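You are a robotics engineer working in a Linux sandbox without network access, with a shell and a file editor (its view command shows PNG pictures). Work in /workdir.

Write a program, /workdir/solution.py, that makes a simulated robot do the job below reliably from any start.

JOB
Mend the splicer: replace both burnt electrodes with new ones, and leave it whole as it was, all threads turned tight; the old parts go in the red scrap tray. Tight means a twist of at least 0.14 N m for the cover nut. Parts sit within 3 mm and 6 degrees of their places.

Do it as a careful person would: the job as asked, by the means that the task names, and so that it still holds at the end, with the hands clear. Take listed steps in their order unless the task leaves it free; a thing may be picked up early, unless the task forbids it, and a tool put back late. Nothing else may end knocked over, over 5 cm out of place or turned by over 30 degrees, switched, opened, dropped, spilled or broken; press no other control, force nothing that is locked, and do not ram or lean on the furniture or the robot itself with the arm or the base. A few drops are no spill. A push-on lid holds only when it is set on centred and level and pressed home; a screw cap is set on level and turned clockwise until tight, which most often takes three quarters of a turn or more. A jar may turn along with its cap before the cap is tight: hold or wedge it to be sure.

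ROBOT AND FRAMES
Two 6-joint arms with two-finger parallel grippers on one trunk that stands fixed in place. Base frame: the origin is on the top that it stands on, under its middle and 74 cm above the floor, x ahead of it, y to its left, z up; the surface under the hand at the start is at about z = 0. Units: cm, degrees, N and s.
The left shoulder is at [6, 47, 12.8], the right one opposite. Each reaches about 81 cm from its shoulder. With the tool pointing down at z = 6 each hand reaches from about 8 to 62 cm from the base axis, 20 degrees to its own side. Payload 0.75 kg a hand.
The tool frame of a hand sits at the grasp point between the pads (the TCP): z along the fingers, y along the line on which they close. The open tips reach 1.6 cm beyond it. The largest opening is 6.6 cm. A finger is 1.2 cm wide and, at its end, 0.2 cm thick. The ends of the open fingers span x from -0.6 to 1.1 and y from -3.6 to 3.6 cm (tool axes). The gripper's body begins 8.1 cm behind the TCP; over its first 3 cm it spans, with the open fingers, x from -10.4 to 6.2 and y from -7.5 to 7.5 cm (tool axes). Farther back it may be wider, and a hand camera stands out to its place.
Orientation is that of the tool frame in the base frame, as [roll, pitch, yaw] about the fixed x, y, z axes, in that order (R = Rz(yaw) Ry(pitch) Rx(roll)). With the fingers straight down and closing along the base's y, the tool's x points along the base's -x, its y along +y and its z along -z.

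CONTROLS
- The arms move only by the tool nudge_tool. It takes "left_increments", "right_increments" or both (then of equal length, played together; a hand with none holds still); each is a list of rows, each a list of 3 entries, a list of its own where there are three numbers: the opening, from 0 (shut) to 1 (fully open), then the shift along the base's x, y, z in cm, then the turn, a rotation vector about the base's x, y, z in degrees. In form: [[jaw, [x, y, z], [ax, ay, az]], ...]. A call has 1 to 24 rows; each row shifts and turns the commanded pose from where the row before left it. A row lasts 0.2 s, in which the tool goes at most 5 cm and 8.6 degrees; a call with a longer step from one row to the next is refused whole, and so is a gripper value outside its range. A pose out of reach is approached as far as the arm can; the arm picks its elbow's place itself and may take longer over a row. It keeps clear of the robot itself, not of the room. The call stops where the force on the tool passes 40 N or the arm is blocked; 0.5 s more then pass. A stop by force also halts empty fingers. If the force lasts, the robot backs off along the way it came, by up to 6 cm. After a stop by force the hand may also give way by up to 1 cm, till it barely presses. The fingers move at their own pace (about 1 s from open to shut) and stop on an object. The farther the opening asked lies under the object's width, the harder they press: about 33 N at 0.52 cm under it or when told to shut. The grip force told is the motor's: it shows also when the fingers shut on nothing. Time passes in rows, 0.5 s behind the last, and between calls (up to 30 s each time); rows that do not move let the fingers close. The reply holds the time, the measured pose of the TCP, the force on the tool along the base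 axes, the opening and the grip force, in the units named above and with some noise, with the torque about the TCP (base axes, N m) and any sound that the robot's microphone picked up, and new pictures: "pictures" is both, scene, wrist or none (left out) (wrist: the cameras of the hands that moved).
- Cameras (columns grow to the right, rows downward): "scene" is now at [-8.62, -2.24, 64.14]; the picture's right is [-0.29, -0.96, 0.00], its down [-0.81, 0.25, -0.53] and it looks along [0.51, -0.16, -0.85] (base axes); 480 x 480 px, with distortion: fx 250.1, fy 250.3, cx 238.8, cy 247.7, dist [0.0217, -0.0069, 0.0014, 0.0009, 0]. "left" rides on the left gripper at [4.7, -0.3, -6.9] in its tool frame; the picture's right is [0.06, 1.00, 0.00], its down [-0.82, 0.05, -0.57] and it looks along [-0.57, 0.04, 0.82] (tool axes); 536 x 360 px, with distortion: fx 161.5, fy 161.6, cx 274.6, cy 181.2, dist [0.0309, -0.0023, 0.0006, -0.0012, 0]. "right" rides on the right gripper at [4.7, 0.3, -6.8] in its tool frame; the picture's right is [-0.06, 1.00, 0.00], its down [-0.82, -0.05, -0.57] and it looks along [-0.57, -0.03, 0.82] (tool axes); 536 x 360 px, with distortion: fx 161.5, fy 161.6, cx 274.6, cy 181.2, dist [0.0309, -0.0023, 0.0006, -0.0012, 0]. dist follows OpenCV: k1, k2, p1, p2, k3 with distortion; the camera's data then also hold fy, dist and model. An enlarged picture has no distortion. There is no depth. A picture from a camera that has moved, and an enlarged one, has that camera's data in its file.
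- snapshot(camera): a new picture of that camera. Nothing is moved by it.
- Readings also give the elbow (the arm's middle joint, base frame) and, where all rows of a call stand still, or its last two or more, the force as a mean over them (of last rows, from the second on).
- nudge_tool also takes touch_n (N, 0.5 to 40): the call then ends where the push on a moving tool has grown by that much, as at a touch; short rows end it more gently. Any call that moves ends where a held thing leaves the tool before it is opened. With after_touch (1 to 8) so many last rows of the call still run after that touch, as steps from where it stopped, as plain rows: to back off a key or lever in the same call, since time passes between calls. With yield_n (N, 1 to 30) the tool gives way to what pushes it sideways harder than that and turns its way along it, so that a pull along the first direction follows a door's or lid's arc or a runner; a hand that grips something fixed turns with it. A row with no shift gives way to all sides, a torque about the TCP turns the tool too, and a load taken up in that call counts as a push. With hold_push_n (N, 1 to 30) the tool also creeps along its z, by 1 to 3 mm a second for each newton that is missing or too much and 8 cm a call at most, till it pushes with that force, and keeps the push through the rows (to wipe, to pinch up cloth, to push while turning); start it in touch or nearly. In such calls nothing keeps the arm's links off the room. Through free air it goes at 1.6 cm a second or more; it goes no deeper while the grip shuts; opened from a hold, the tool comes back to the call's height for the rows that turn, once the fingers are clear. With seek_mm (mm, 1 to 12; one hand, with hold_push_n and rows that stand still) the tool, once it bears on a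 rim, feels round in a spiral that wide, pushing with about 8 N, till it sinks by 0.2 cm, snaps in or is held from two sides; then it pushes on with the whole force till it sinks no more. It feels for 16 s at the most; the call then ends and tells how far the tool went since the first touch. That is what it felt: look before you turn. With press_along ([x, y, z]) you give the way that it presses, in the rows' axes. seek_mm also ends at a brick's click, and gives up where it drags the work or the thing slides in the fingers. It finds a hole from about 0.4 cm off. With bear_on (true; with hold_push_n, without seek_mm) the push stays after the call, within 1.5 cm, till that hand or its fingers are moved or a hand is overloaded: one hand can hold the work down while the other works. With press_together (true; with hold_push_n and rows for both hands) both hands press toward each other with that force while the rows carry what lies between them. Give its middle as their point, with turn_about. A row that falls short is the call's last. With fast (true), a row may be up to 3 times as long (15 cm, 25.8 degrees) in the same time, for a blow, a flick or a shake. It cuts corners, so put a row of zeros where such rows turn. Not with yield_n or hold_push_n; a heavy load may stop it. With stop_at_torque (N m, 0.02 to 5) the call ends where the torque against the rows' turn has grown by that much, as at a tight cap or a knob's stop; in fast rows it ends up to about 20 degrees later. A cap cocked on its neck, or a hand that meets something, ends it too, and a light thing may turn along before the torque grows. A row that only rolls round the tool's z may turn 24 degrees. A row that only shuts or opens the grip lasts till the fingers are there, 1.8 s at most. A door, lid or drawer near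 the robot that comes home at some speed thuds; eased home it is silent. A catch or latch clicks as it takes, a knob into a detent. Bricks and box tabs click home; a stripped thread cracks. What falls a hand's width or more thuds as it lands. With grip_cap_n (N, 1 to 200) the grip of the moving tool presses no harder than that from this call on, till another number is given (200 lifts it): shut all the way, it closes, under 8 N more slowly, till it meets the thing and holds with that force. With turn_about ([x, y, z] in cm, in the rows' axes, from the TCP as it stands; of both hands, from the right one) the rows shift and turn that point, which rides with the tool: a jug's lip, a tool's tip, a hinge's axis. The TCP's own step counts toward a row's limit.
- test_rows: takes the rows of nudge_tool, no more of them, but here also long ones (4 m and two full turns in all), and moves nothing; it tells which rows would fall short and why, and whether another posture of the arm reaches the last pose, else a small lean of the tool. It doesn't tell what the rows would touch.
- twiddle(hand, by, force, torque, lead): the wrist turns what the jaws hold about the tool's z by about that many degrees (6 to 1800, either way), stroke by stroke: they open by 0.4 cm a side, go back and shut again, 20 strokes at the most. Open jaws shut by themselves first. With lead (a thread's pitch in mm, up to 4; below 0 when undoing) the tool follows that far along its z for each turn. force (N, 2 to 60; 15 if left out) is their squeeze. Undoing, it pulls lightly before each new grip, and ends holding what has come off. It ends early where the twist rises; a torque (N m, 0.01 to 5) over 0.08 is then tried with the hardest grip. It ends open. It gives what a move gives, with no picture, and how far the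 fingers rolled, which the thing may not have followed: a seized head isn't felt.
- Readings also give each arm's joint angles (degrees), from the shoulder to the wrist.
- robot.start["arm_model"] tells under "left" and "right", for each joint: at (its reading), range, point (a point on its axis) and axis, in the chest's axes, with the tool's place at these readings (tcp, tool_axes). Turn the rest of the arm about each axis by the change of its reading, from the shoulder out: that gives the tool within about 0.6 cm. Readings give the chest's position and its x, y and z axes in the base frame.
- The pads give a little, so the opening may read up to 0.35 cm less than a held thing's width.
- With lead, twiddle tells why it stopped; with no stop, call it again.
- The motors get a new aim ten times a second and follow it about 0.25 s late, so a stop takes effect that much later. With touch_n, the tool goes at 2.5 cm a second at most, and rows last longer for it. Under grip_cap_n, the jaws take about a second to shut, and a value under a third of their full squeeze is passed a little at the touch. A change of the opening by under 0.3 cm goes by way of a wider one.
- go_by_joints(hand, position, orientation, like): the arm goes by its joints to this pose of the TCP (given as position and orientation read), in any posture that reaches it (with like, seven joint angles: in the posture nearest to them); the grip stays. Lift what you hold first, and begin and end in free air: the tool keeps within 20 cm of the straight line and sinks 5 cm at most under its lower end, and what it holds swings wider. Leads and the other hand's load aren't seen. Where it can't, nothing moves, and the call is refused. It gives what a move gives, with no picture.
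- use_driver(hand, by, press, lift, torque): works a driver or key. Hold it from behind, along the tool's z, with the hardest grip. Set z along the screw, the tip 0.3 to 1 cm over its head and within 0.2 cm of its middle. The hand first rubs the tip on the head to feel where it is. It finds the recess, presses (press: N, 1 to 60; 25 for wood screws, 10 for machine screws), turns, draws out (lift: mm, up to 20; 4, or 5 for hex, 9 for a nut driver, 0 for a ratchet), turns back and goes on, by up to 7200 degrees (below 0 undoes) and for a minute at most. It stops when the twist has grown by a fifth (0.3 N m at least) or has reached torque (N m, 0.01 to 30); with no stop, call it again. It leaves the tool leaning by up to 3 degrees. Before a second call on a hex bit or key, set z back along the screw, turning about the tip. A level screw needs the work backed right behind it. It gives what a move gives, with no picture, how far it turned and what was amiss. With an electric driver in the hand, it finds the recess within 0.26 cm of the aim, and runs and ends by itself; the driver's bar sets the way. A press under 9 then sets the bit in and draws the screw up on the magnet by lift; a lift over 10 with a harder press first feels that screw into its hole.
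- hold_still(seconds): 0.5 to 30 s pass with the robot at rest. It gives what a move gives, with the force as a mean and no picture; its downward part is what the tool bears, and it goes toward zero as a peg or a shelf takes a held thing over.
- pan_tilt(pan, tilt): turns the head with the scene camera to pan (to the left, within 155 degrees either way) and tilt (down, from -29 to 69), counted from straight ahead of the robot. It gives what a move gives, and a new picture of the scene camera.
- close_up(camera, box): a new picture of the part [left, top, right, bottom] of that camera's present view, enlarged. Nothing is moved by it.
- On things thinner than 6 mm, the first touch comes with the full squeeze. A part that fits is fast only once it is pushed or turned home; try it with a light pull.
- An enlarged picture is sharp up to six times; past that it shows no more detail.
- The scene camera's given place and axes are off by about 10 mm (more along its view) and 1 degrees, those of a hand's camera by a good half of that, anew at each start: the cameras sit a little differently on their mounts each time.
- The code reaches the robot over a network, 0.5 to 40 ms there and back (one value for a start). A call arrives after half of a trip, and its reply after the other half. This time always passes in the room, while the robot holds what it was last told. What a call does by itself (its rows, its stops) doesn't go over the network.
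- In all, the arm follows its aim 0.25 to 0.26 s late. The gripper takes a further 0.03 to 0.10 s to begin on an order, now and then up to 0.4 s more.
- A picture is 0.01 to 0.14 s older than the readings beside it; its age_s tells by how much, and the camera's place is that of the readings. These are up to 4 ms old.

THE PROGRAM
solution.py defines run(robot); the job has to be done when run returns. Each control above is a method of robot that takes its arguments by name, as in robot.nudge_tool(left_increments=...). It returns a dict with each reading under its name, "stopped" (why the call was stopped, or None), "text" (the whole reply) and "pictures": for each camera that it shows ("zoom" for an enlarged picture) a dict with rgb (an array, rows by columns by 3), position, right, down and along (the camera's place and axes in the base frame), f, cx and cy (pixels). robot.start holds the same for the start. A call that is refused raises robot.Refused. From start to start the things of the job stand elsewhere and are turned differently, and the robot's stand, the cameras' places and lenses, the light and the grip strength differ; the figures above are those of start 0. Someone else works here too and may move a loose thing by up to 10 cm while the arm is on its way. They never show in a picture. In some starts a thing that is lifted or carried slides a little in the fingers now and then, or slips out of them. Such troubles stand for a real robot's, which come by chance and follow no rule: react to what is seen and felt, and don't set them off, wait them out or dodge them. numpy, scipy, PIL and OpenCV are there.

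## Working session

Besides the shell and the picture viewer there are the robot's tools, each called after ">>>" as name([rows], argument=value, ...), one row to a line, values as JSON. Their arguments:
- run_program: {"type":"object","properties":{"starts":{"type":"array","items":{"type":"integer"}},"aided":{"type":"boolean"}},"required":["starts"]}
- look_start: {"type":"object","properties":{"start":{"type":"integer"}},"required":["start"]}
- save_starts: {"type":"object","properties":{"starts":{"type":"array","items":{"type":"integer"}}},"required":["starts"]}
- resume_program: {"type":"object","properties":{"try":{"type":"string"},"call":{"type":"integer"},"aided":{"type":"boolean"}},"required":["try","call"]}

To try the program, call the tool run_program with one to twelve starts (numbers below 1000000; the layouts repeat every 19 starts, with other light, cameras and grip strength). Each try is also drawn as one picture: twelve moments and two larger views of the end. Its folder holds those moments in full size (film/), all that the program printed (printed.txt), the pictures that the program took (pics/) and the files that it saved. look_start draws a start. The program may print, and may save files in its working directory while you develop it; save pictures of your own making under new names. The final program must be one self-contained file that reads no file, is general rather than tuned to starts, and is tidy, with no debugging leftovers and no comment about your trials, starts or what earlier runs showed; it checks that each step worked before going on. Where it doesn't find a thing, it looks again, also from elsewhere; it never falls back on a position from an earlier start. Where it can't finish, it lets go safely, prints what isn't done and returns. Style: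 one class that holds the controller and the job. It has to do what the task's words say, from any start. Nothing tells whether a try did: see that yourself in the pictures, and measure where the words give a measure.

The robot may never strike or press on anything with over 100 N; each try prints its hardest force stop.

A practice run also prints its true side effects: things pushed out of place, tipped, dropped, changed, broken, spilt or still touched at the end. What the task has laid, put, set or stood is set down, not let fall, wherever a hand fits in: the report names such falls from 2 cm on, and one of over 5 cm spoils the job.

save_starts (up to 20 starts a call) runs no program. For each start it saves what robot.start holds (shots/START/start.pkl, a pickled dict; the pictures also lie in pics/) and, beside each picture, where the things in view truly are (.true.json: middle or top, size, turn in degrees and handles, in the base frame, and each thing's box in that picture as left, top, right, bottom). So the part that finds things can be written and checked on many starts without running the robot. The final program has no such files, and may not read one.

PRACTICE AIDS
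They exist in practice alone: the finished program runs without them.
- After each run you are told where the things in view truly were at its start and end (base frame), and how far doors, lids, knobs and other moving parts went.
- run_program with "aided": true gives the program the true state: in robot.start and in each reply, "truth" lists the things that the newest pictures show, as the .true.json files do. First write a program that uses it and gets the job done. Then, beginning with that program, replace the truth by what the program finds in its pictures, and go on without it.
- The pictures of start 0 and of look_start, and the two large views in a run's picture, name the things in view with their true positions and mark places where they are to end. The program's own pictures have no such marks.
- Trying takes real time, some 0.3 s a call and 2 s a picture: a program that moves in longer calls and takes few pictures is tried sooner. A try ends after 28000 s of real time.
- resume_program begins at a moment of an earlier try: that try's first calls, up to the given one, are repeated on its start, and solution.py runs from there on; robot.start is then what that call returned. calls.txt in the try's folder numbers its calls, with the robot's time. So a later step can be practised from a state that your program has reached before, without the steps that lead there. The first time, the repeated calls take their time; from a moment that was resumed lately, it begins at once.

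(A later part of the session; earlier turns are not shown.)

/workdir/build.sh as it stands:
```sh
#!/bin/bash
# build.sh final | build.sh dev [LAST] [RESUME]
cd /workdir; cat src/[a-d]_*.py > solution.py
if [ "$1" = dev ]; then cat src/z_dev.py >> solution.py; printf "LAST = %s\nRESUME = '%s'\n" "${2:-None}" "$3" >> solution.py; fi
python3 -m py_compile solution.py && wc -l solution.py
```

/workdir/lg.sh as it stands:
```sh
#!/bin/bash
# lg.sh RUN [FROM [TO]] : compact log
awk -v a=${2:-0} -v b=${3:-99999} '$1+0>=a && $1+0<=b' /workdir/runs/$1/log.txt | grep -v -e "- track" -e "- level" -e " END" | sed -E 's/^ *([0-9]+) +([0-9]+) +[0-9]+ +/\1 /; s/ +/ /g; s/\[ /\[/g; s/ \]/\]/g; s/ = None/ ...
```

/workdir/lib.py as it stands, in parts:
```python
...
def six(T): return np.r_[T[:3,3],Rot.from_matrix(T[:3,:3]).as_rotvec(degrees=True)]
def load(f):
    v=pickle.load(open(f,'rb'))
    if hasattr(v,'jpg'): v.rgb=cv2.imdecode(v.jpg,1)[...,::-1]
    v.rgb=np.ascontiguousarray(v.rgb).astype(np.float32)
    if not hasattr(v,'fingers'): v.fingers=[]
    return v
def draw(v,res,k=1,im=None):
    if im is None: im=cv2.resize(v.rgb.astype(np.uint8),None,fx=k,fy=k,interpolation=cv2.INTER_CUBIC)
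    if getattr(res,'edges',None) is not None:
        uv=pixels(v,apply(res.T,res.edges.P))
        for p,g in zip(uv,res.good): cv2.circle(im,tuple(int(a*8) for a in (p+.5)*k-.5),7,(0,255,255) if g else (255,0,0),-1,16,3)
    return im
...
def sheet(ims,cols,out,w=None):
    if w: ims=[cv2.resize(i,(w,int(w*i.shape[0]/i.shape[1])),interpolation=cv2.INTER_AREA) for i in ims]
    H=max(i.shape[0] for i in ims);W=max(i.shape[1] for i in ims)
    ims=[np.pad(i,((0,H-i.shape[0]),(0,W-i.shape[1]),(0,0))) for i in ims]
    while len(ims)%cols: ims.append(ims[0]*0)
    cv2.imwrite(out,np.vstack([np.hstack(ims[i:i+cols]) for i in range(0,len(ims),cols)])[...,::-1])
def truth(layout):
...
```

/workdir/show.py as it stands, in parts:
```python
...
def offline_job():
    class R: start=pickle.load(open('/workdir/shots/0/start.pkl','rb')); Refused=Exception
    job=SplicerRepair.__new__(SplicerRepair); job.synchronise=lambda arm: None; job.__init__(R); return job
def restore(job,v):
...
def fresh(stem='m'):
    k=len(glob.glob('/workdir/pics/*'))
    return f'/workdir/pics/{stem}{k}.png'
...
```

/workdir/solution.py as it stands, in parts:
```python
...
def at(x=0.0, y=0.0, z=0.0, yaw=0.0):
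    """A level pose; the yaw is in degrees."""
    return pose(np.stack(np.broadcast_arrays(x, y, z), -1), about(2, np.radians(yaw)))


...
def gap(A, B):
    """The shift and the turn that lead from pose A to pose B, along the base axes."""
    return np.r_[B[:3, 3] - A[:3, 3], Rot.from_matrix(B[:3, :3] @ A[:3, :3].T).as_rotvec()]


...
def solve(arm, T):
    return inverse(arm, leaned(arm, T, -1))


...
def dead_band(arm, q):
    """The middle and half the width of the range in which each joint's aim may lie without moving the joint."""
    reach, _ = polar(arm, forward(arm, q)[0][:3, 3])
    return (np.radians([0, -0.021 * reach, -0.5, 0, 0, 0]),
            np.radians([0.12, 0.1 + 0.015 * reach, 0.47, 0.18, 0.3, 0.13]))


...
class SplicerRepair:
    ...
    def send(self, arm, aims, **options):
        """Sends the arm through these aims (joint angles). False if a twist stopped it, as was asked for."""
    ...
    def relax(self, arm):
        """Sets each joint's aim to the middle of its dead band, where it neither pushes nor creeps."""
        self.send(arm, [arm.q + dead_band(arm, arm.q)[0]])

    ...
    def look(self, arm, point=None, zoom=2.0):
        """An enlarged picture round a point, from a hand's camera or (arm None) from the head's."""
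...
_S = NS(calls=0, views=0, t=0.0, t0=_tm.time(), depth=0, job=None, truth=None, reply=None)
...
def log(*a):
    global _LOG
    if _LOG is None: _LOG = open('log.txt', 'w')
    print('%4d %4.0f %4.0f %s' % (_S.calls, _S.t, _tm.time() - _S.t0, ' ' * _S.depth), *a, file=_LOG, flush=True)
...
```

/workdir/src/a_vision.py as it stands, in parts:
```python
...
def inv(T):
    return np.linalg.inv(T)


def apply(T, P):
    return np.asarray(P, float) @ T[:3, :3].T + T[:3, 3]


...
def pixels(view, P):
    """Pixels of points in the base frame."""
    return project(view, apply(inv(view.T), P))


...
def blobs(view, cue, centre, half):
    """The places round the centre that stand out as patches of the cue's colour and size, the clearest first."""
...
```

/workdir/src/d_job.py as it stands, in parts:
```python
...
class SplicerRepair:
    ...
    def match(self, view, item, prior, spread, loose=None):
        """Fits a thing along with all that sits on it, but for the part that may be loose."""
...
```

```bash
cd /workdir && python3 show.py 036_start19 66 68 69 70; python3 - <<'EOF'
import sys; sys.path.insert(0,'/workdir')
from show import *
for n in (66,69,70):
    v=load(f'/workdir/runs/036_start19/v/{n:03d}.pkl'); print([t for t in v.truth or [] if t['name'] in ('wind hood','splicer body')])
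EOF
```

```text
66 splicer (0.2, 0.2, 0.7, 1.5) was 0.91 now 0.91 [ 19.18   2.36  10.17   0.01  -0.21 -88.94] 1142
68 wind hood (0.2, 0.2, 0.7, 1.5) was 0.94 now 0.94 [ 18.12  22.8   -0.07  -0.59  -1.13 -90.17] 281
69 wind hood (0.2, 0.2, 2.0, 2.0) was 0.58 now 0.56 [ 19.09   2.55  11.11  -0.34   0.34 -89.2 ] 270
70 splicer (0.2, 0.2, 0.7, 1.5) was 0.83 now 0.78 [ 19.25   2.48  10.37   0.57  -0.68 -89.16] 287
70 wind hood (0.25, 0.2, 1.5, 3.0) was 0.79 now 0.78 [ 19.28   2.53  10.25   0.53  -1.16 -88.42] 284
/workdir/pics/m10.png
[{'name': 'splicer body', 'centre': [18.6, 2.3, 6.3], 'size': [14.8, 15.0, 12.6], 'yaw': -90.0, 'tilt': 0, 'foot_top_z': [0.0, 12.6]}, {'name': 'wind hood', 'centre': [17.7, 22.7, 2.9], 'size': [10.4, 9.6, 5.7], 'yaw': -90.0, 'tilt': 0, 'foot_top_z': [0.0, 5.7]}]
[{'name': 'splicer body', 'centre': [18.6, 2.3, 6.3], 'size': [14.8, 15.0, 12.6], 'yaw': -90.0, 'tilt': 0, 'foot_top_z': [0.0, 12.6]}, {'name': 'wind hood', 'centre': [18.7, 2.3, 14.0], 'size': [10.4, 9.6, 5.7], 'yaw': -90.0, 'tilt': 0, 'foot_top_z': [11.1, 16.9]}]
[{'name': 'splicer body', 'centre': [18.6, 2.3, 6.3], 'size': [14.8, 15.0, 12.6], 'yaw': -90.0, 'tilt': 0, 'foot_top_z': [0.0, 12.6]}, {'name': 'wind hood', 'centre': [18.7, 2.3, 13.0], 'size': [10.4, 9.6, 5.7], 'yaw': -90.0, 'tilt': 0, 'foot_top_z': [10.1, 15.8]}]
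```

View /workdir/pics/m10.png

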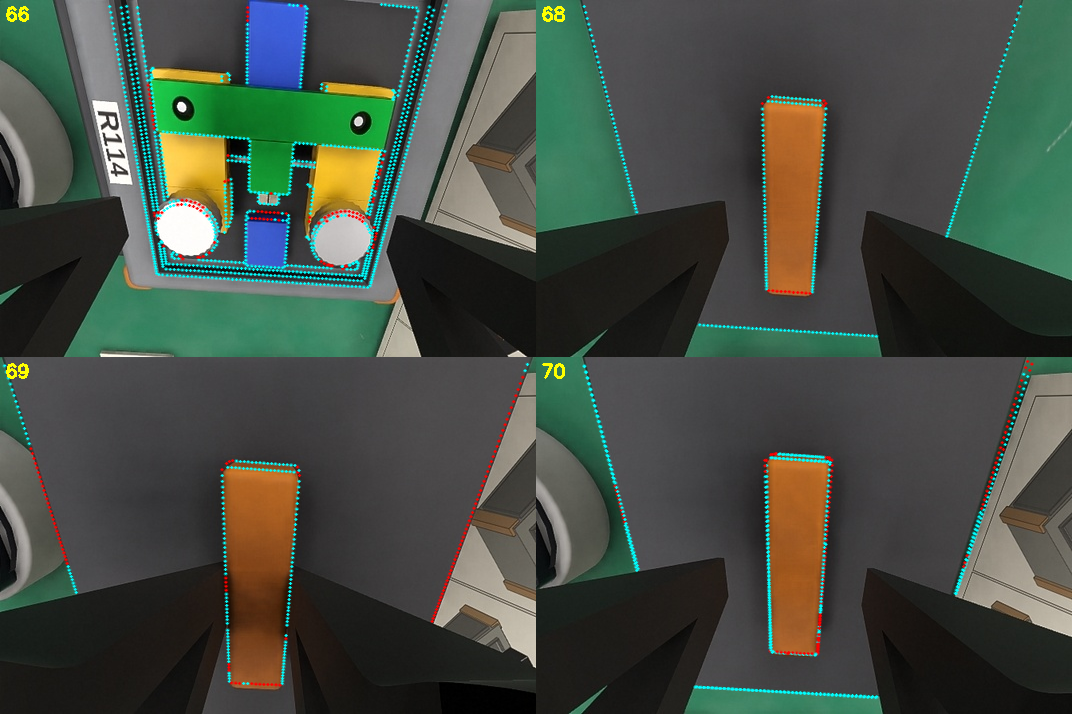

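```bash
cd /workdir && grep -h SOUND runs/03[026]_start19/log.txt; python3 - <<'EOF'
import sys; sys.path.insert(0,'/workdir')
from show import *
for l in (0,6,9): print(truth(l)['wind hood'][:1])
for r,ns in (('032_start19',(5,6,8,29)),('036_start19',(7,27,37,59,64,66))):
  for n in ns:
    v=load(f'/workdir/runs/{r}/v/{n:03d}.pkl'); print(n,[(t['name'],t['centre'],t.get('foot_top_z')) for t in v.truth or [] if 'centre' in t and t['centre'][2]>9 and t['name']!='leaflet'])
EOF
grep -rh -i "click\|pop\b\|snap" runs/0[012]*/printed.txt | cut -c1-160 | sort | uniq -c | head
```

```text
  58   79   22    SOUND heard pop
[{'name': 'wind hood', 'centre': [18.8, 2.2, 12.9], 'size': [10.4, 9.6, 5.7], 'yaw': -89.0, 'tilt': 0, 'foot_top_z': [10.0, 15.7]}]
[{'name': 'wind hood', 'centre': [16.8, -5.4, 12.9], 'size': [10.4, 9.6, 5.7], 'yaw': -101.0, 'tilt': 0, 'foot_top_z': [10.0, 15.7]}]
[{'name': 'wind hood', 'centre': [17.5, -4.3, 12.9], 'size': [10.4, 9.6, 5.7], 'yaw': -58.0, 'tilt': 0, 'foot_top_z': [10.0, 15.7]}]
5 [('electrode cover', [16.1, 2.2, 10.9], [10.0, 11.7]), ('electrode cover', [21.5, 2.2, 10.9], [10.0, 11.7]), ('mirror bridge', [18.8, 3.1, 12.2], [11.7, 12.7]), ('cover nut', [16.1, 0.4, 12.6], [11.7, 13.5]), ('cover nut', [21.5, 0.4, 12.6], [11.7, 13.5]), ('burnt electrode', [16.9, 2.2, 10.6], [10.0, 11.2]), ('burnt electrode', [20.7, 2.2, 10.6], [10.0, 11.2])]
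6 [('electrode cover', [16.1, 2.2, 10.9], [10.0, 11.7]), ('electrode cover', [21.5, 2.2, 10.9], [10.0, 11.7]), ('mirror bridge', [18.8, 3.1, 12.2], [11.7, 12.7]), ('cover nut', [16.1, 0.4, 12.6], [11.7, 13.5]), ('cover nut', [21.5, 0.4, 12.6], [11.7, 13.5]), ('burnt electrode', [16.9, 2.2, 10.6], [10.0, 11.2]), ('burnt electrode', [20.7, 2.2, 10.6], [10.0, 11.2])]
8 [('electrode cover', [16.1, 2.2, 10.9], [10.0, 11.7]), ('electrode cover', [21.5, 2.2, 10.9], [10.0, 11.7]), ('cover nut', [16.1, 0.4, 12.6], [11.7, 13.5]), ('cover nut', [21.5, 0.4, 12.6], [11.7, 13.5]), ('burnt electrode', [16.9, 2.2, 10.6], [10.0, 11.2]), ('burnt electrode', [20.7, 2.2, 10.6], [10.0, 11.2])]
29 [('electrode cover', [16.1, 2.2, 10.9], [10.0, 11.7]), ('electrode cover', [21.5, 2.2, 10.9], [10.0, 11.7]), ('burnt electrode', [16.9, 2.2, 10.6], [10.0, 11.2]), ('burnt electrode', [20.6, 2.2, 10.6], [10.0, 11.2])]
7 [('burnt electrode', [16.9, 2.2, 10.6], [10.0, 11.2]), ('burnt electrode', [20.6, 2.2, 10.6], [10.0, 11.2])]
27 [('new electrode', [20.7, 2.3, 10.6], [10.0, 11.2]), ('new electrode', [16.9, 2.2, 10.6], [10.0, 11.2])]
37 [('new electrode', [20.7, 2.3, 10.6], [10.0, 11.2]), ('electrode cover', [16.0, 2.2, 10.9], [10.0, 11.7]), ('new electrode', [16.9, 2.2, 10.6], [10.0, 11.2]), ('electrode cover', [21.5, 2.2, 10.9], [10.0, 11.7])]
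59 [('new electrode', [20.6, 2.3, 10.6], [10.0, 11.2]), ('electrode cover', [16.0, 2.3, 10.8], [10.0, 11.7]), ('new electrode', [16.8, 2.3, 10.6], [10.0, 11.2]), ('electrode cover', [21.5, 2.3, 10.8], [10.0, 11.7]), ('cover nut', [16.0, 0.5, 12.6], [11.7, 13.5]), ('cover nut', [21.4, 0.5, 12.6], [11.7, 13.5])]
64 [('new electrode', [20.6, 2.3, 10.6], [10.0, 11.2]), ('electrode cover', [16.0, 2.3, 10.8], [10.0, 11.7]), ('new electrode', [16.8, 2.3, 10.6], [10.0, 11.2]), ('electrode cover', [21.5, 2.3, 10.8], [10.0, 11.7]), ('mirror bridge', [18.8, 3.2, 12.2], [11.7, 12.7]), ('cover nut', [16.0, 0.5, 12.6], [11.7, 13.5]), ('cover nut', [21.4, 0.5, 12.6], [11.7, 13.5])]
66 [('new electrode', [20.6, 2.3, 10.6], [10.0, 11.2]), ('electrode cover', [16.0, 2.3, 10.8], [10.0, 11.7]), ('new electrode', [16.8, 2.3, 10.6], [10.0, 11.2]), ('electrode cover', [21.5, 2.3, 10.8], [10.0, 11.7]), ('mirror bridge', [18.8, 3.2, 12.2], [11.7, 12.7]), ('cover nut', [16.0, 0.5, 12.6], [11.7, 13.5]), ('cover nut', [21.4, 0.5, 12.6], [11.7, 13.5])]
```

```bash
cd /workdir && ./build.sh dev None /workdir/runs/036_start19/state17_886.pkl; cat >> solution.py <<'EOF'
_seat0=SplicerRepair.seat
def _seat(self,way,item,above):
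    r=_seat0(self,way,item,above); arm=way.arm; T0=arm.T.copy()
    def tell(tag): log(tag,gap(T0,arm.T)[:3],_S.reply[arm.name+'_ft_force'],_S.reply[arm.name+'_torque'],_S.reply.get('heard'),arm.width)
    for d in np.arange(.3,3.4,.3):
        self.send(arm,[(lambda q:q+dead_band(arm,q)[0])(solve(arm,at(z=-d)@T0))]); tell('push %.1f'%d)
        if _S.reply.get('heard'): log(_S.reply['text'][-400:]); break
    self.relax(arm); tell('relax')
    v=self.look(arm); log([t for t in _S.truth if t['name']=='wind hood'])
    for d in np.arange(.3,3.4,.3):
        self.send(arm,[(lambda q:q+dead_band(arm,q)[0])(solve(arm,at(z=d)@T0))]); tell('pull %.1f'%d)
        if _S.reply.get('heard'): break
    raise SystemError('end')
SplicerRepair.seat=_seat
EOF
```

```text
1460 solution.py
```

>>> resume_program(try="036_start19", call=886, aided=true)

```text
start 19: the program ran to its end; ended at 1302 s after 49 calls; force stops 0; side effects: mend hood is still touched; picture: runs/037_start19/film.png
truly, at the start (base frame, cm): splicer body middle [18.7, 2.2, 6.3], turned -89.0 degrees; new electrode middle [11.6, -15.7, 0.6], turned -150.0 degrees; new electrode middle [24.8, -9.0, 0.6], turned -50.0 degrees; wind hood middle [18.8, 2.2, 12.9], turned -89.0 degrees; red scrap tray top [19.5, -27.0, 0.4], turned -90.0 degrees; leaflet middle [39.8, -12.6, 13.3], turned -91.0 degrees; red scrap tray middle [19.5, -27.0, 1.3], turned -90.0 degrees; electrode holder middle [6.0, -23.5, 0.5], turned -90.0 degrees
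truly, at the end (base frame, cm): splicer body middle [18.6, 2.3, 6.3], turned -90.0 degrees; cover nut middle [16.0, 0.5, 12.6], turned 171.0 degrees; cover nut middle [21.4, 0.5, 12.6], turned 132.0 degrees; wind hood middle [18.7, 2.4, 13.5], turned -90.0 degrees; burnt electrode middle [20.9, -24.0, 1.0], turned -90.0 degrees; burnt electrode middle [19.1, -28.5, 1.0], turned 44.0 degrees; red scrap tray top [19.5, -26.9, 0.4], turned -90.0 degrees; leaflet middle [39.8, -12.6, 13.3], turned -91.0 degrees; electrode holder middle [6.0, -23.5, 0.5], turned -90.0 degrees; red scrap tray middle [19.5, -26.9, 1.3], turned -90.0 degrees
    f()
    ~^^
  File "solution.py", line 1395, in g
    try: r = f(self, *a, **k)
             ~^^^^^^^^^^^^^^^
  File "solution.py", line 1290, in move
    if (item.on is way.arm or self.pick(way, item)) and self.put(way, item) and way.carrier is carrier:
                                                        ~~~~~~~~^^^^^^^^^^^
  File "solution.py", line 1395, in g
    try: r = f(self, *a, **k)
             ~^^^^^^^^^^^^^^^
  File "solution.py", line 1123, in put
    done = self.seat(way, item, above)
  File "solution.py", line 1473, in _seat
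    raise SystemError('end')
SystemError: end
```

```bash
cd /workdir; W=400 ./lg.sh 037_start19 912 | grep -v follow1 | head -40
```

```text
915 - settle left [19.16 2.28 15.85 0.87 0.49 -88.84] [0.36 -0.02 6.42] 0.06 calls 6 err [-0.04 0.02 0.05]
919 SOUND heard snap
920 - lower left [19.16 2.28 14.55 0.87 0.49 -88.84] 0.32 = 0.25 calls 5 err [0.02 -0.12 -0.25]
921 < seat = True 
922 push 0.3 [0. 0. 0.] [2.1, -6.0, 7.3] [0.31, 0.24, -0.04] None 1.31
923 push 0.6 [0. 0. 0.] [1.7, -4.4, 9.9] [0.53, 0.27, -0.03] None 1.31
924 push 0.9 [0. 0.01 0.] [2.4, -6.3, 12.2] [0.58, 0.27, -0.02] None 1.31
925 push 1.2 [-0.01 0.02 0.] [1.2, -4.9, 14.5] [0.52, 0.25, -0.02] None 1.31
926 push 1.5 [-0.01 0.02 0.] [0.6, -1.5, 15.7] [0.52, 0.3, 0.0] None 1.31
927 push 1.8 [-0.01 0.03 -0.01] [-0.6, 0.9, 18.9] [0.54, 0.33, -0.07] None 1.31
928 push 2.1 [-0.02 0.03 -0.01] [-0.4, 2.3, 22.3] [0.54, 0.34, -0.03] None 1.31
929 push 2.4 [-0.02 0.03 -0.01] [0.3, 1.7, 25.2] [0.51, 0.34, -0.03] None 1.31
930 push 2.7 [-0.02 0.03 -0.01] [-1.0, 7.6, 28.8] [0.45, 0.35, -0.04] None 1.31
931 push 3.0 [-0.02 0.03 -0.02] [-0.8, 4.6, 32.5] [0.46, 0.35, -0.02] None 1.31
932 push 3.3 [-0.03 0.03 -0.02] [-1.8, 5.3, 35.6] [0.51, 0.42, -0.03] None 1.31
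933 relax [-0.01 0.04 -0.03] [-2.0, 6.8, -6.3] [-0.43, 0.01, 0.0] None 1.31
934 [{'name': 'wind hood', 'centre': [18.7, 2.3, 12.9], 'size': [10.4, 9.6, 5.7], 'yaw': -90.0, 'tilt': 0, 'foot_top_z': [10.0, 15.7]}]
935 SOUND heard pop
935 pull 0.3 [-0.04 0.08 0.63] [-2.8, 12.0, -4.3] [-0.18, -0.01, 0.02] pop 1.31
935 Traceback (most recent call last):
```

```bash
cd /workdir && grep "second new" runs/029_start21/log.txt | grep match | awk '{print $5, $14}' | sort -k1,1 -k2,2nr | awk '!s[$1]++' | tr '\n' ';'; python3 show.py 029_start21 c=4 w=300 21r 22 23 24 25 26 27 28 29 30 31 18| tail -1
```

```text
v22 0.49;v23 0.72;v24 0.64;v25 0.54;v26 0.39;v27 0.00;v28 0.00;v29 0.35;v30 0.00;v31 0.23;/workdir/pics/m11.png
```

View /workdir/pics/m11.png

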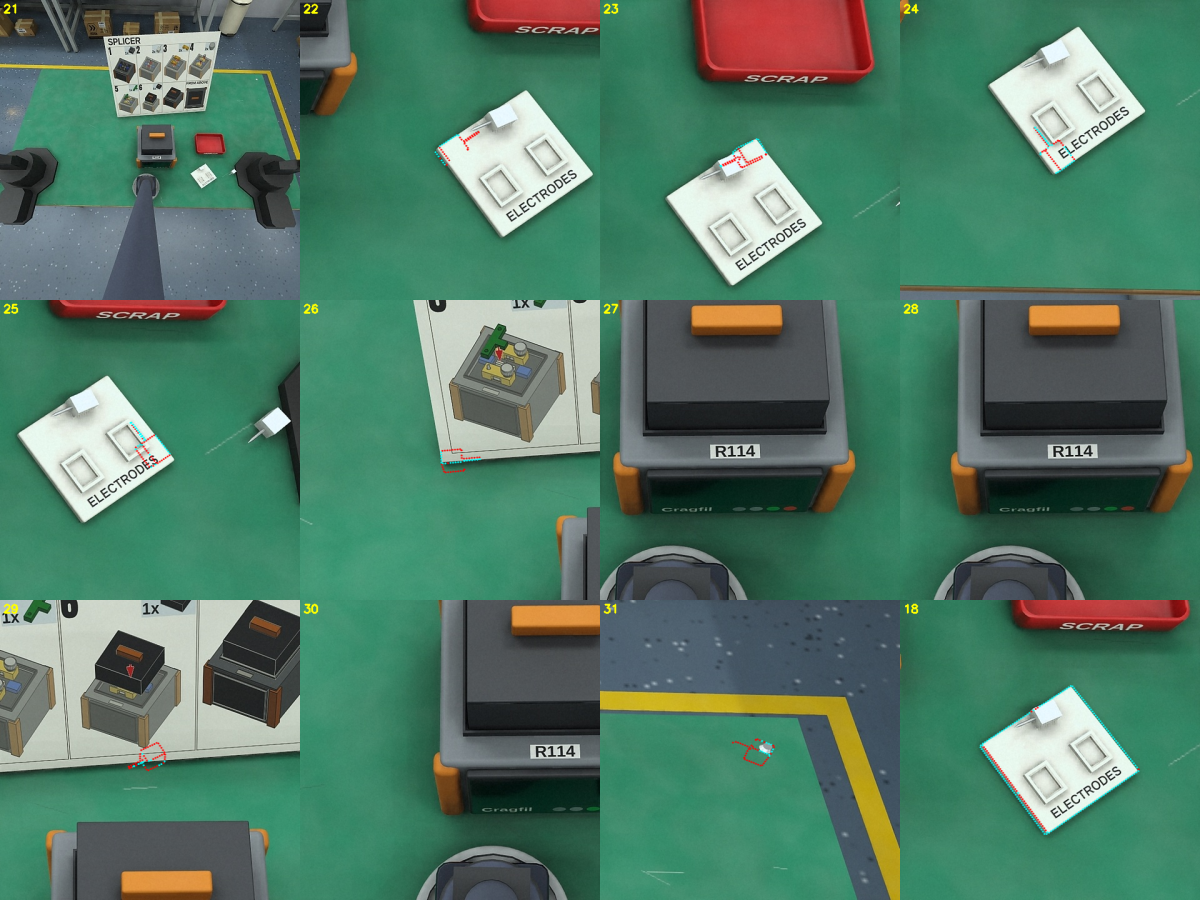

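```bash
cd /workdir && cat > t30.py <<'EOF'
from show import *
job=offline_job(); v=load('/workdir/runs/029_start21/v/022.pkl'); restore(job,v); e=job.new[1]
H=job.holder.T; print(six(H))
res=[]; t=time.time()
pl=blobs(v,e.cue,apply(H,(0,0,1.8)),6); print(apply(inv(H),pl[:10])[:,:2])
for p in pl[:10]:
    r=max((job.match(v,e,at(*p[:2],H[2,3]+.6,yaw),(.5,.3,.8,12)) for yaw in range(0,360,30)),key=merit); res.append(r); print(six(inv(H)@r.T),r.quality,r.doubt)
print(time.time()-t)
c=pixels(v,H[:3,3]).astype(int)*3
ims=[draw(v,r,3)[c[1]-240:c[1]+240,c[0]-240:c[0]+240] for r in sorted(res,key=merit)[::-1][:5]]+[draw(v,None,3)[c[1]-240:c[1]+240,c[0]-240:c[0]+240]]
out=fresh(); sheet(ims,3,out,400); print(out)
EOF
python3 t30.py
```

```text
[  5.63 -22.95  -0.31   0.54   0.45 -57.73]
[[-3.67  2.61]
 [ 2.5   2.56]
 [ 2.77 -2.64]
 [-3.75 -2.66]]
[-3.41  2.91  0.59 -0.68 -0.33 91.7 ] 0.465156794425087 0.7352461303833409
[   1.      2.9     0.34    0.39   -0.66 -102.8 ] 0.8970814132104452 13.001999365626961
[  2.8   -2.75   0.59  -0.99   0.54 179.61] 0.6382818387339865 0.10230754155925924
[ -3.62  -2.75   0.6   -0.94   0.34 169.54] 0.5423728813559322 3.4019276310242126
2.6446340084075928
/workdir/pics/m12.png
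```

View /workdir/pics/m12.png

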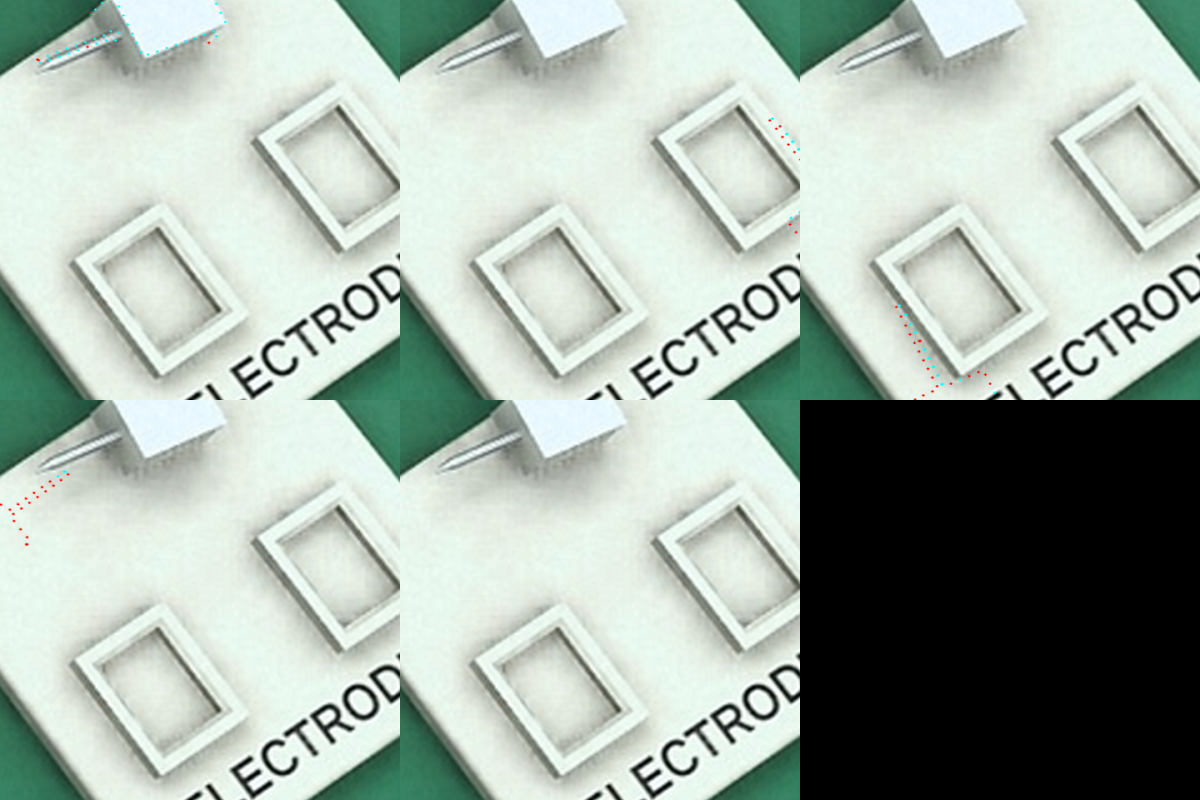

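```bash
cd /workdir; wc -l src/*; cat build.sh; cat src/a_vision.py
```

```text
  379 src/a_vision.py
  130 src/b_things.py
  128 src/c_arm.py
  714 src/d_job.py
  107 src/z_dev.py
 1458 total
#!/bin/bash
# build.sh final | build.sh dev [LAST] [RESUME]
cd /workdir; cat src/[a-d]_*.py > solution.py
if [ "$1" = dev ]; then cat src/z_dev.py >> solution.py; printf "LAST = %s\nRESUME = '%s'\n" "${2:-None}" "$3" >> solution.py; fi
python3 -m py_compile solution.py && wc -l solution.py
"""Mends a fusion splicer: takes it apart, swaps its two electrodes and puts it together again.

Every thing is a set of convex solids whose edges are fitted to the pictures. The head camera finds the things,
the hand cameras guide each grip and each fit. Lengths are in cm; poses are 4 x 4 matrices.
"""
from contextlib import suppress
from functools import partial
from types import SimpleNamespace as NS

import cv2
import numpy as np
from scipy.spatial import ConvexHull
from scipy.spatial.transform import Rotation as Rot


# ---------------------------------------------------------------- poses and solids

def pose(p=(0, 0, 0), R=np.eye(3)):
    p, R = np.asarray(p, float), np.asarray(R, float)
    T = np.zeros(np.broadcast_shapes(p.shape[:-1], R.shape[:-2]) + (4, 4))
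    T[..., :3, :3], T[..., :3, 3], T[..., 3, 3] = R, p, 1
    return T


def turn(vector):
    vector = np.asarray(vector, float)
    return Rot.from_rotvec(vector.reshape(-1, 3)).as_matrix().reshape(vector.shape + (3,))


def about(axis, angle):
    return turn(np.multiply.outer(angle, np.eye(3)[axis]))


def at(x=0.0, y=0.0, z=0.0, yaw=0.0):
    """A level pose; the yaw is in degrees."""
    return pose(np.stack(np.broadcast_arrays(x, y, z), -1), about(2, np.radians(yaw)))


def heading(T):
    return np.degrees(np.arctan2(T[..., 1, 0], T[..., 0, 0]))


def levelled(T, z=None):
    return at(T[0, 3], T[1, 3], T[2, 3] if z is None else z, heading(T))


def inv(T):
    return np.linalg.inv(T)


def apply(T, P):
    return np.asarray(P, float) @ T[:3, :3].T + T[:3, 3]


def gap(A, B):
    """The shift and the turn that lead from pose A to pose B, along the base axes."""
    return np.r_[B[:3, 3] - A[:3, 3], Rot.from_matrix(B[:3, :3] @ A[:3, :3].T).as_rotvec()]


def apart(A, B):
    return float(np.hypot(*(A[:2, 3] - B[:2, 3])))


def blend(A, B, part):
    d = np.multiply.outer(part, gap(A, B))
    return pose(A[:3, 3] + d[..., :3], turn(d[..., 3:]) @ A[:3, :3])


def moved(T, pivot, delta):
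    """T shifted by delta[:3] and turned by delta[3:] about the pivot, all in its own axes."""
    R = turn(delta[3:])
    return T @ pose(delta[:3] + pivot - R @ pivot, R)


def solid(points, colour=(0, 0, 0), weight=1.0):
    """A convex body: its corners, its face planes, its edges, and how much these count in a fit."""
    points = np.array(points, float)
    hull = ConvexHull(points)
    planes, face = [], []
    for equation in hull.equations:
        same = [k for k, plane in enumerate(planes) if np.abs(plane - equation).max() < 1e-4]
        face.append(same[0] if same else len(planes))
        if not same:
            planes.append(equation)
    edges = {tuple(sorted(np.delete(corners, k))) + tuple(sorted((face[t], face[n])))
             for t, corners in enumerate(hull.simplices) for k, n in enumerate(hull.neighbors[t])
             if face[t] != face[n]}
    return NS(points=points, planes=np.array(planes), edges=np.array(sorted(edges)),
              colour=np.array(colour, float), weight=weight)


def box(x, y, z, colour=(0, 0, 0), weight=1.0):
    """A box between two bounds along each axis; a single number stands for both its signs."""
    x, y, z = ((-bounds, bounds) if np.isscalar(bounds) else bounds for bounds in (x, y, z))
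    return solid([(a, b, c) for a in x for b in y for c in z], colour, weight)


def lathe(x, y, rings, colour=(0, 0, 0), weight=1.0, sides=8):
    angles = np.arange(sides) * 2 * np.pi / sides
    return solid([(x + r * np.cos(a), y + r * np.sin(a), z) for r, z in rings for a in angles], colour, weight)


def placed(model, T):
    return [NS(**{**vars(s), 'points': apply(T, s.points), 'planes': s.planes @ inv(T)}) for s in model]


def wireframe(model, spacing):
    """Points along all edges of a model."""
    ends = np.vstack([s.points[s.edges[:, :2]] for s in model])
    points = np.vstack([np.linspace(a, b, int(np.linalg.norm(b - a) / spacing) + 2) for a, b in ends])
    return np.unique(points.round(2), axis=0)


def distance(points, solids):
    """For each point a lower bound of its distance from the solids; below zero inside one."""
    nearest = np.full(points.shape[:-1], 99.0, np.float32)
    flat = points.reshape(-1, 3).T.astype(np.float32)
    for s in solids:
        planes = s.planes.astype(np.float32)
        nearest = np.minimum(nearest, (planes[:, :3] @ flat + planes[:, 3:]).max(0).reshape(nearest.shape))
    return nearest


# ---------------------------------------------------------------- fitting a model to a picture

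def features(rgb):
    """Log brightness and two hues that do not depend on the brightness."""
    r, g, b = np.moveaxis(np.asarray(rgb, np.float32), -1, 0)
    total = r + g + b + 45
    return np.stack([np.log(total), 3 * (r - g) / total, 3 * ((r + g) / 2 - b) / total], -1)


def make_view(picture):
    rgb = np.ascontiguousarray(picture['rgb']).astype(np.float32)
    axes = Rot.from_matrix(np.c_[picture['right'], picture['down'], picture['along']]).as_matrix()
    return NS(rgb=rgb, f=float(picture['f']), c=np.array([picture['cx'], picture['cy']], float),
              size=np.array(rgb.shape[1::-1]), T=pose(picture['position'], axes), fingers=[])


def project(view, P):
    """Pixels of points in the camera's frame."""
    return view.c + view.f * P[..., :2] / np.maximum(P[..., 2:], 0.1)


def pixels(view, P):
    """Pixels of points in the base frame."""
    return project(view, apply(inv(view.T), P))


def rays(view, uv):
    uv = np.asarray(uv, float)
    return np.concatenate([(uv - view.c) / view.f, np.ones(uv.shape[:-1] + (1,))], -1)


def sample(image, uv, border=cv2.BORDER_REPLICATE):
    uv = np.ascontiguousarray(uv, np.float32)
    return cv2.remap(image, uv[..., 0], uv[..., 1], cv2.INTER_LINEAR, borderMode=border)


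def cast(scene, directions):
    """Where rays from the camera meet (model, pose) pairs: depth, body, how level its face is; and the bodies."""
    bodies = [(s, T) for model, T in scene for s in model]
    depth = np.full(len(directions), np.inf)
    index = np.full(len(directions), -1)
    up = np.ones(len(directions))
    for k, (s, T) in enumerate(bodies):
        normals = s.planes[:, :3] @ T[:3, :3].T
        rate = normals @ directions.T
        t = (normals @ T[:3, 3] - s.planes[:, 3])[:, None] / np.where(np.abs(rate) < 1e-9, 1e-9, rate)
        entering = np.where(rate < 0, t, -np.inf)
        near, far = entering.max(0), np.where(rate >= 0, t, np.inf).min(0)
        hit = (near < far) & (near > 0) & (near < depth)
        depth[hit], index[hit] = near[hit], k
        up[hit] = s.planes[entering[:, hit].argmax(0), 2]
    return depth, index, up, [s for s, _ in bodies]


def outline(view, model, T, others, backdrop, spacing=5.0):
    """Points on the model's visible edges, with the change of colour expected across each; None if too few."""
    eye = inv(T)[:3, 3]
    ends, owner = [], []
    for k, s in enumerate(model):
        front = s.planes[:, :3] @ eye + s.planes[:, 3] > 0
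        a, b = s.edges[:, 2], s.edges[:, 3]
        sharp = (s.planes[a, :3] * s.planes[b, :3]).sum(1) < 0.6
        shown = s.edges[((front[a] != front[b]) | (front[a] & sharp)) & (s.weight > 0), :2]
        ends.append(s.points[shown])
        owner += [k] * len(shown)
    ends = np.vstack(ends)
    seen = apply(T, ends)
    tangent = np.diff(project(view, seen), axis=1)[:, 0]
    length = np.linalg.norm(tangent, axis=1)
    count = np.where(seen[..., 2].min(1) > 0.5, np.clip(np.round(length / spacing), length > 2, 120), 0).astype(int)
    edge = np.repeat(np.arange(len(ends)), count)
    along = (np.arange(len(edge)) - (np.cumsum(count) - count)[edge] + 0.5) / count[edge]
    P = ends[edge, 0] + along[:, None] * (ends[edge, 1] - ends[edge, 0])
    uv = project(view, apply(T, P))
    inside = ((uv > 4) & (uv < view.size - 5)).all(1)
    P, uv, edge = P[inside], uv[inside], edge[inside]
    normal, owner = tangent[edge, ::-1] * [1, -1] / length[edge, None], np.array(owner, int)[edge]
    probes = uv + np.array([-2.2, -0.6, 0.6, 2.2])[:, None, None] * normal
    depth, index, up, bodies = cast([(model, T)] + others, rays(view, probes).reshape(-1, 3))
    depth, index, up = (x.reshape(4, -1) for x in (depth, index, up))
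    colours = np.array([s.colour for s in bodies] + [backdrop], float)[index]
    shaded = features(colours * (0.55 + 0.45 * np.clip(up, 0, 1))[..., None])
    change = shaded[2] - shaded[1]
    trust = np.where(np.linalg.norm(change[:, 1:], axis=1) > 0.4, 0.3, 1.0)
    change[:, 0] *= trust
    strength = np.linalg.norm(change, axis=1)
    plain = np.maximum(np.abs(shaded[0] - shaded[1]).max(1), np.abs(shaded[3] - shaded[2]).max(1)) < 0.25
    keep = (depth[1:3] > apply(T, P)[:, 2] - 0.25).all(0) & (index[1:3] == owner).any(0) & plain & (strength > 0.2)
    if keep.sum() < 12:
        return None
    weight = np.array([s.weight for s in model])[owner] * np.where((colours[1] == colours[2]).all(1), 0.35, 1.0)
    direction = change / np.maximum(strength, 1e-6)[:, None]
    direction[:, 0] *= trust
    return NS(P=P[keep], normal=normal[keep], direction=direction[keep], strength=strength[keep], weight=weight[keep])


def agreement(edges, change):
    """How well measured changes of colour (one row for each edge point) match the expected ones."""
    got = (change * edges.direction[:, None]).sum(-1) / np.minimum(edges.strength, 1.0)[:, None]
    return np.clip(2.2 * got, -0.3, 1.0)


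def find_steps(view, edges, uv, reach):
    """Along each edge normal: the places of colour steps and how well each matches."""
    offsets = np.arange(-reach - 3, reach + 3.01, 0.5)
    line = uv[:, None] + offsets[None, :, None] * edges.normal[:, None]
    side = edges.normal[:, None, ::-1] * [1, -1]
    profile = sum(sample(view.rgb, line + k * side) for k in (-1.5, -0.5, 0.5, 1.5)) / 4
    slope = np.linalg.norm(profile[:, 4:] + profile[:, 3:-1] - profile[:, 1:-3] - profile[:, :-4], axis=2)
    left, mid, right = slope[:, 3:-5], slope[:, 4:-4], slope[:, 5:-3]
    feat = features(profile)
    match = agreement(edges, feat[:, 11:-1] - feat[:, 1:-11])
    match = np.where((mid >= left) & (mid > right) & (match > 0.2), match, 0)
    shift = 0.25 * (left - right) / np.minimum(left - 2 * mid + right, -1e-6)
    return offsets[6:-6] + np.clip(shift, -0.25, 0.25), match


def refine(view, edges, T, prior, pivot, sigma, reach):
    """Robust least squares of the edge points onto the colour steps, under a prior on the pose."""
    uv = project(view, apply(T, edges.P))
    places, match = find_steps(view, edges, uv, reach)
    rows = np.arange(len(uv))
    for width in np.geomspace(max(reach / 2, 1.0), 0.8, 6):
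        Q = apply(T, edges.P)
        now = ((project(view, Q) - uv) * edges.normal).sum(1)
        best = (match / (1 + ((places - now[:, None]) / width) ** 2)).argmax(1)
        error = places[rows, best] - now
        w = edges.weight * match[rows, best] / (1 + (error / width) ** 2) ** 2 / (2 * width ** 2)
        pull = np.c_[edges.normal, -(edges.normal * Q[:, :2]).sum(1) / Q[:, 2]] * (view.f / Q[:, 2:]) @ T[:3, :3]
        J = np.c_[pull, np.cross(edges.P - pivot, pull)]
        D = inv(prior) @ T
        off = np.r_[apply(D, pivot) - pivot, Rot.from_matrix(D[:3, :3]).as_rotvec()]
        step = np.linalg.solve((J.T * w) @ J + np.diag(sigma ** -2), (J.T * w) @ error - off / sigma ** 2)
        T = moved(T, pivot, step)
    good = (match[rows, best] > 0) & (np.abs(error) < 1.3)
    return NS(T=T, edges=edges, good=good, quality=float(edges.weight @ good / edges.weight.sum()),
              doubt=float(((off / sigma) ** 2).sum()))


def search(view, edges, T, pivot, sigma):
    """A few poses around T at which the edge points meet the expected colours best."""
    rng = np.random.default_rng(0)
    pick = rng.permutation(len(edges.P))[:220]
    few = NS(**{key: value[pick] for key, value in vars(edges).items()})
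    per_cm = view.f / apply(T, few.P)[:, 2].mean()
    centres, scale = np.zeros((1, 6)), 1.0
    for _ in range(3):
        blur = float(np.clip(0.25 * scale * per_cm * sigma[:3].max(), 1.2, 5.0))
        feat = features(cv2.GaussianBlur(view.rgb, (0, 0), 0.6 * blur))
        deltas = centres[rng.integers(len(centres), size=1200)] + 1.3 * scale * sigma * rng.normal(size=(1200, 6))
        deltas[:len(centres)] = centres
        P = ((few.P - pivot) @ turn(deltas[:, 3:]).swapaxes(1, 2)).swapaxes(0, 1) + pivot + deltas[:, :3]
        uv = project(view, apply(T, P))
        step = (1 + blur) * few.normal[:, None]
        score = few.weight @ agreement(few, sample(feat, uv + step) - sample(feat, uv - step)) / few.weight.sum()
        score -= 0.004 * ((deltas / sigma) ** 2).sum(1)
        centres, scale = deltas[np.argsort(-score)[:12]], 0.4 * scale
    return [moved(T, pivot, delta) for delta in centres[[0, 4, 9]]]


def fit(view, model, prior, others, spread, pivot, backdrop):
    """The model's pose near the prior, and the share of its edges that the picture confirms.

    Poses are in the base frame. The spread is that of the prior: across and up (cm), tilt and yaw (degrees).
    """
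    across, up, tilt, yaw = spread
    sigma, pivot = np.r_[across, across, up, np.radians([tilt, tilt, yaw])], np.array(pivot, float)
    into_camera = inv(view.T)
    start, others = into_camera @ prior, [(other, into_camera @ T) for other, T in others]
    edges = outline(view, model, start, others, backdrop)
    if edges is None:
        return NS(T=prior, quality=0.0, doubt=0.0)
    starts = [start] + search(view, edges, start, pivot, sigma)
    result = max((refine(view, edges, T, start, pivot, sigma, 6) for T in starts), key=merit)
    for reach in (5, 3):
        edges = outline(view, model, result.T, others, backdrop, 4.0)
        if edges is None:
            return NS(T=prior, quality=0.0, doubt=0.0)
        result = refine(view, edges, result.T, start, pivot, sigma, reach)
    result.T = view.T @ result.T
    return result


def merit(result):
    return result.quality - 0.004 * result.doubt


# ---------------------------------------------------------------- finding things by their colour

def chart(view, image, centre, half, step):
    """A one-channel image of the view, redrawn on a level square round the centre; and its cells' places."""
    ticks = np.arange(-half, half + step / 2, step)
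    places = np.stack(np.broadcast_arrays(ticks[:, None], ticks, 0.0), -1) + centre
    return sample(image.astype(np.float32), pixels(view, places), cv2.BORDER_CONSTANT), places


def mat_mask(view):
    _, red, yellow = np.moveaxis(features(cv2.GaussianBlur(view.rgb, (0, 0), 0.7)), -1, 0)
    return (red < -0.3) & (red > -1.15) & (np.abs(yellow) < 0.45)


def likeness(view, colour):
    """For each pixel how like the colour it is: by hue, and for a grey or white also by brightness."""
    feat, wanted = features(view.rgb), features(colour)
    like = np.exp(-((feat[..., 1:] - wanted[1:]) ** 2).sum(-1) / 0.18)
    return like if np.abs(wanted[1:]).max() > 0.2 else like * view.rgb.min(-1) / 255


def blobs(view, cue, centre, half):
    """The places round the centre that stand out as patches of the cue's colour and size, the clearest first."""
    step = min(cue.size / 6, 0.5)
    like, places = chart(view, likeness(view, cue.colour), centre, half + cue.size, step)
    size = cue.size / step
    score = cv2.GaussianBlur(like, (0, 0), size / 3) - cv2.GaussianBlur(like, (0, 0), size / 1.2)
    peaks = (score == cv2.dilate(score, np.ones((int(size) | 1,) * 2))) & (score > 0.01)
    peaks &= np.linalg.norm(places - centre, axis=-1) < half
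    return places[peaks][np.argsort(-score[peaks])]


def hull_of(mask):
    corners = cv2.convexHull(cv2.findNonZero(cv2.erode(np.uint8(mask), np.ones((3, 3)))))
    return cv2.fillConvexPoly(np.zeros(mask.shape, np.uint8), corners, 1) > 0


def paper_mask(view, table):
    """For each pixel 1 on white paper and -1 on the mat; a grey counts for paper only within the table's outline."""
    mat = mat_mask(view)
    light = view.rgb @ [1.6, 0.4, -1.0] / np.median(view.rgb[mat][:, 1])
    inside = cv2.fillConvexPoly(np.zeros(mat.shape, np.uint8), cv2.convexHull(np.int32(pixels(view, table))), 1)
    grey = np.where(inside, 0.3, -0.4) * np.interp(light, [0.5, 0.7], [0, 1])
    return np.where(mat, -1, grey + (1 - grey) * np.interp(light, [1.0, 1.3], [0, 1]))


def silhouette_fit(view, model, weights, places):
    """The level pose near one of the places at which the model's silhouette covers most of the weights."""
    small = cv2.resize(weights.astype(np.float32), None, fx=0.5, fy=0.5, interpolation=cv2.INTER_AREA)

    def covered(x):
        mask = np.zeros(small.shape, np.uint8)
        for s in model:
            uv = pixels(view, apply(at(x[0], x[1], 0, x[2]), s.points)) / 2
            cv2.fillConvexPoly(mask, cv2.convexHull(np.int32(8 * np.clip(uv, -2000, 2000))), 1, shift=3)
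        return float(small[mask > 0].sum())

    def climb(x):
        score = covered(x)
        for size in (4, 2, 1, 0.5):
            for step in np.tile(np.vstack([np.eye(3), -np.eye(3)]) * [size, size, 3 * size], (3, 1)):
                while (better := covered(x + step)) > score:
                    x, score = x + step, better
        return score, tuple(x)

    rough = sorted((np.r_[place[:2], yaw] for place in places for yaw in range(0, 360, 30)), key=covered)
    _, (x, y, yaw) = max(climb(x) for x in rough[-12:])
    return at(x, y, 0, yaw)
```

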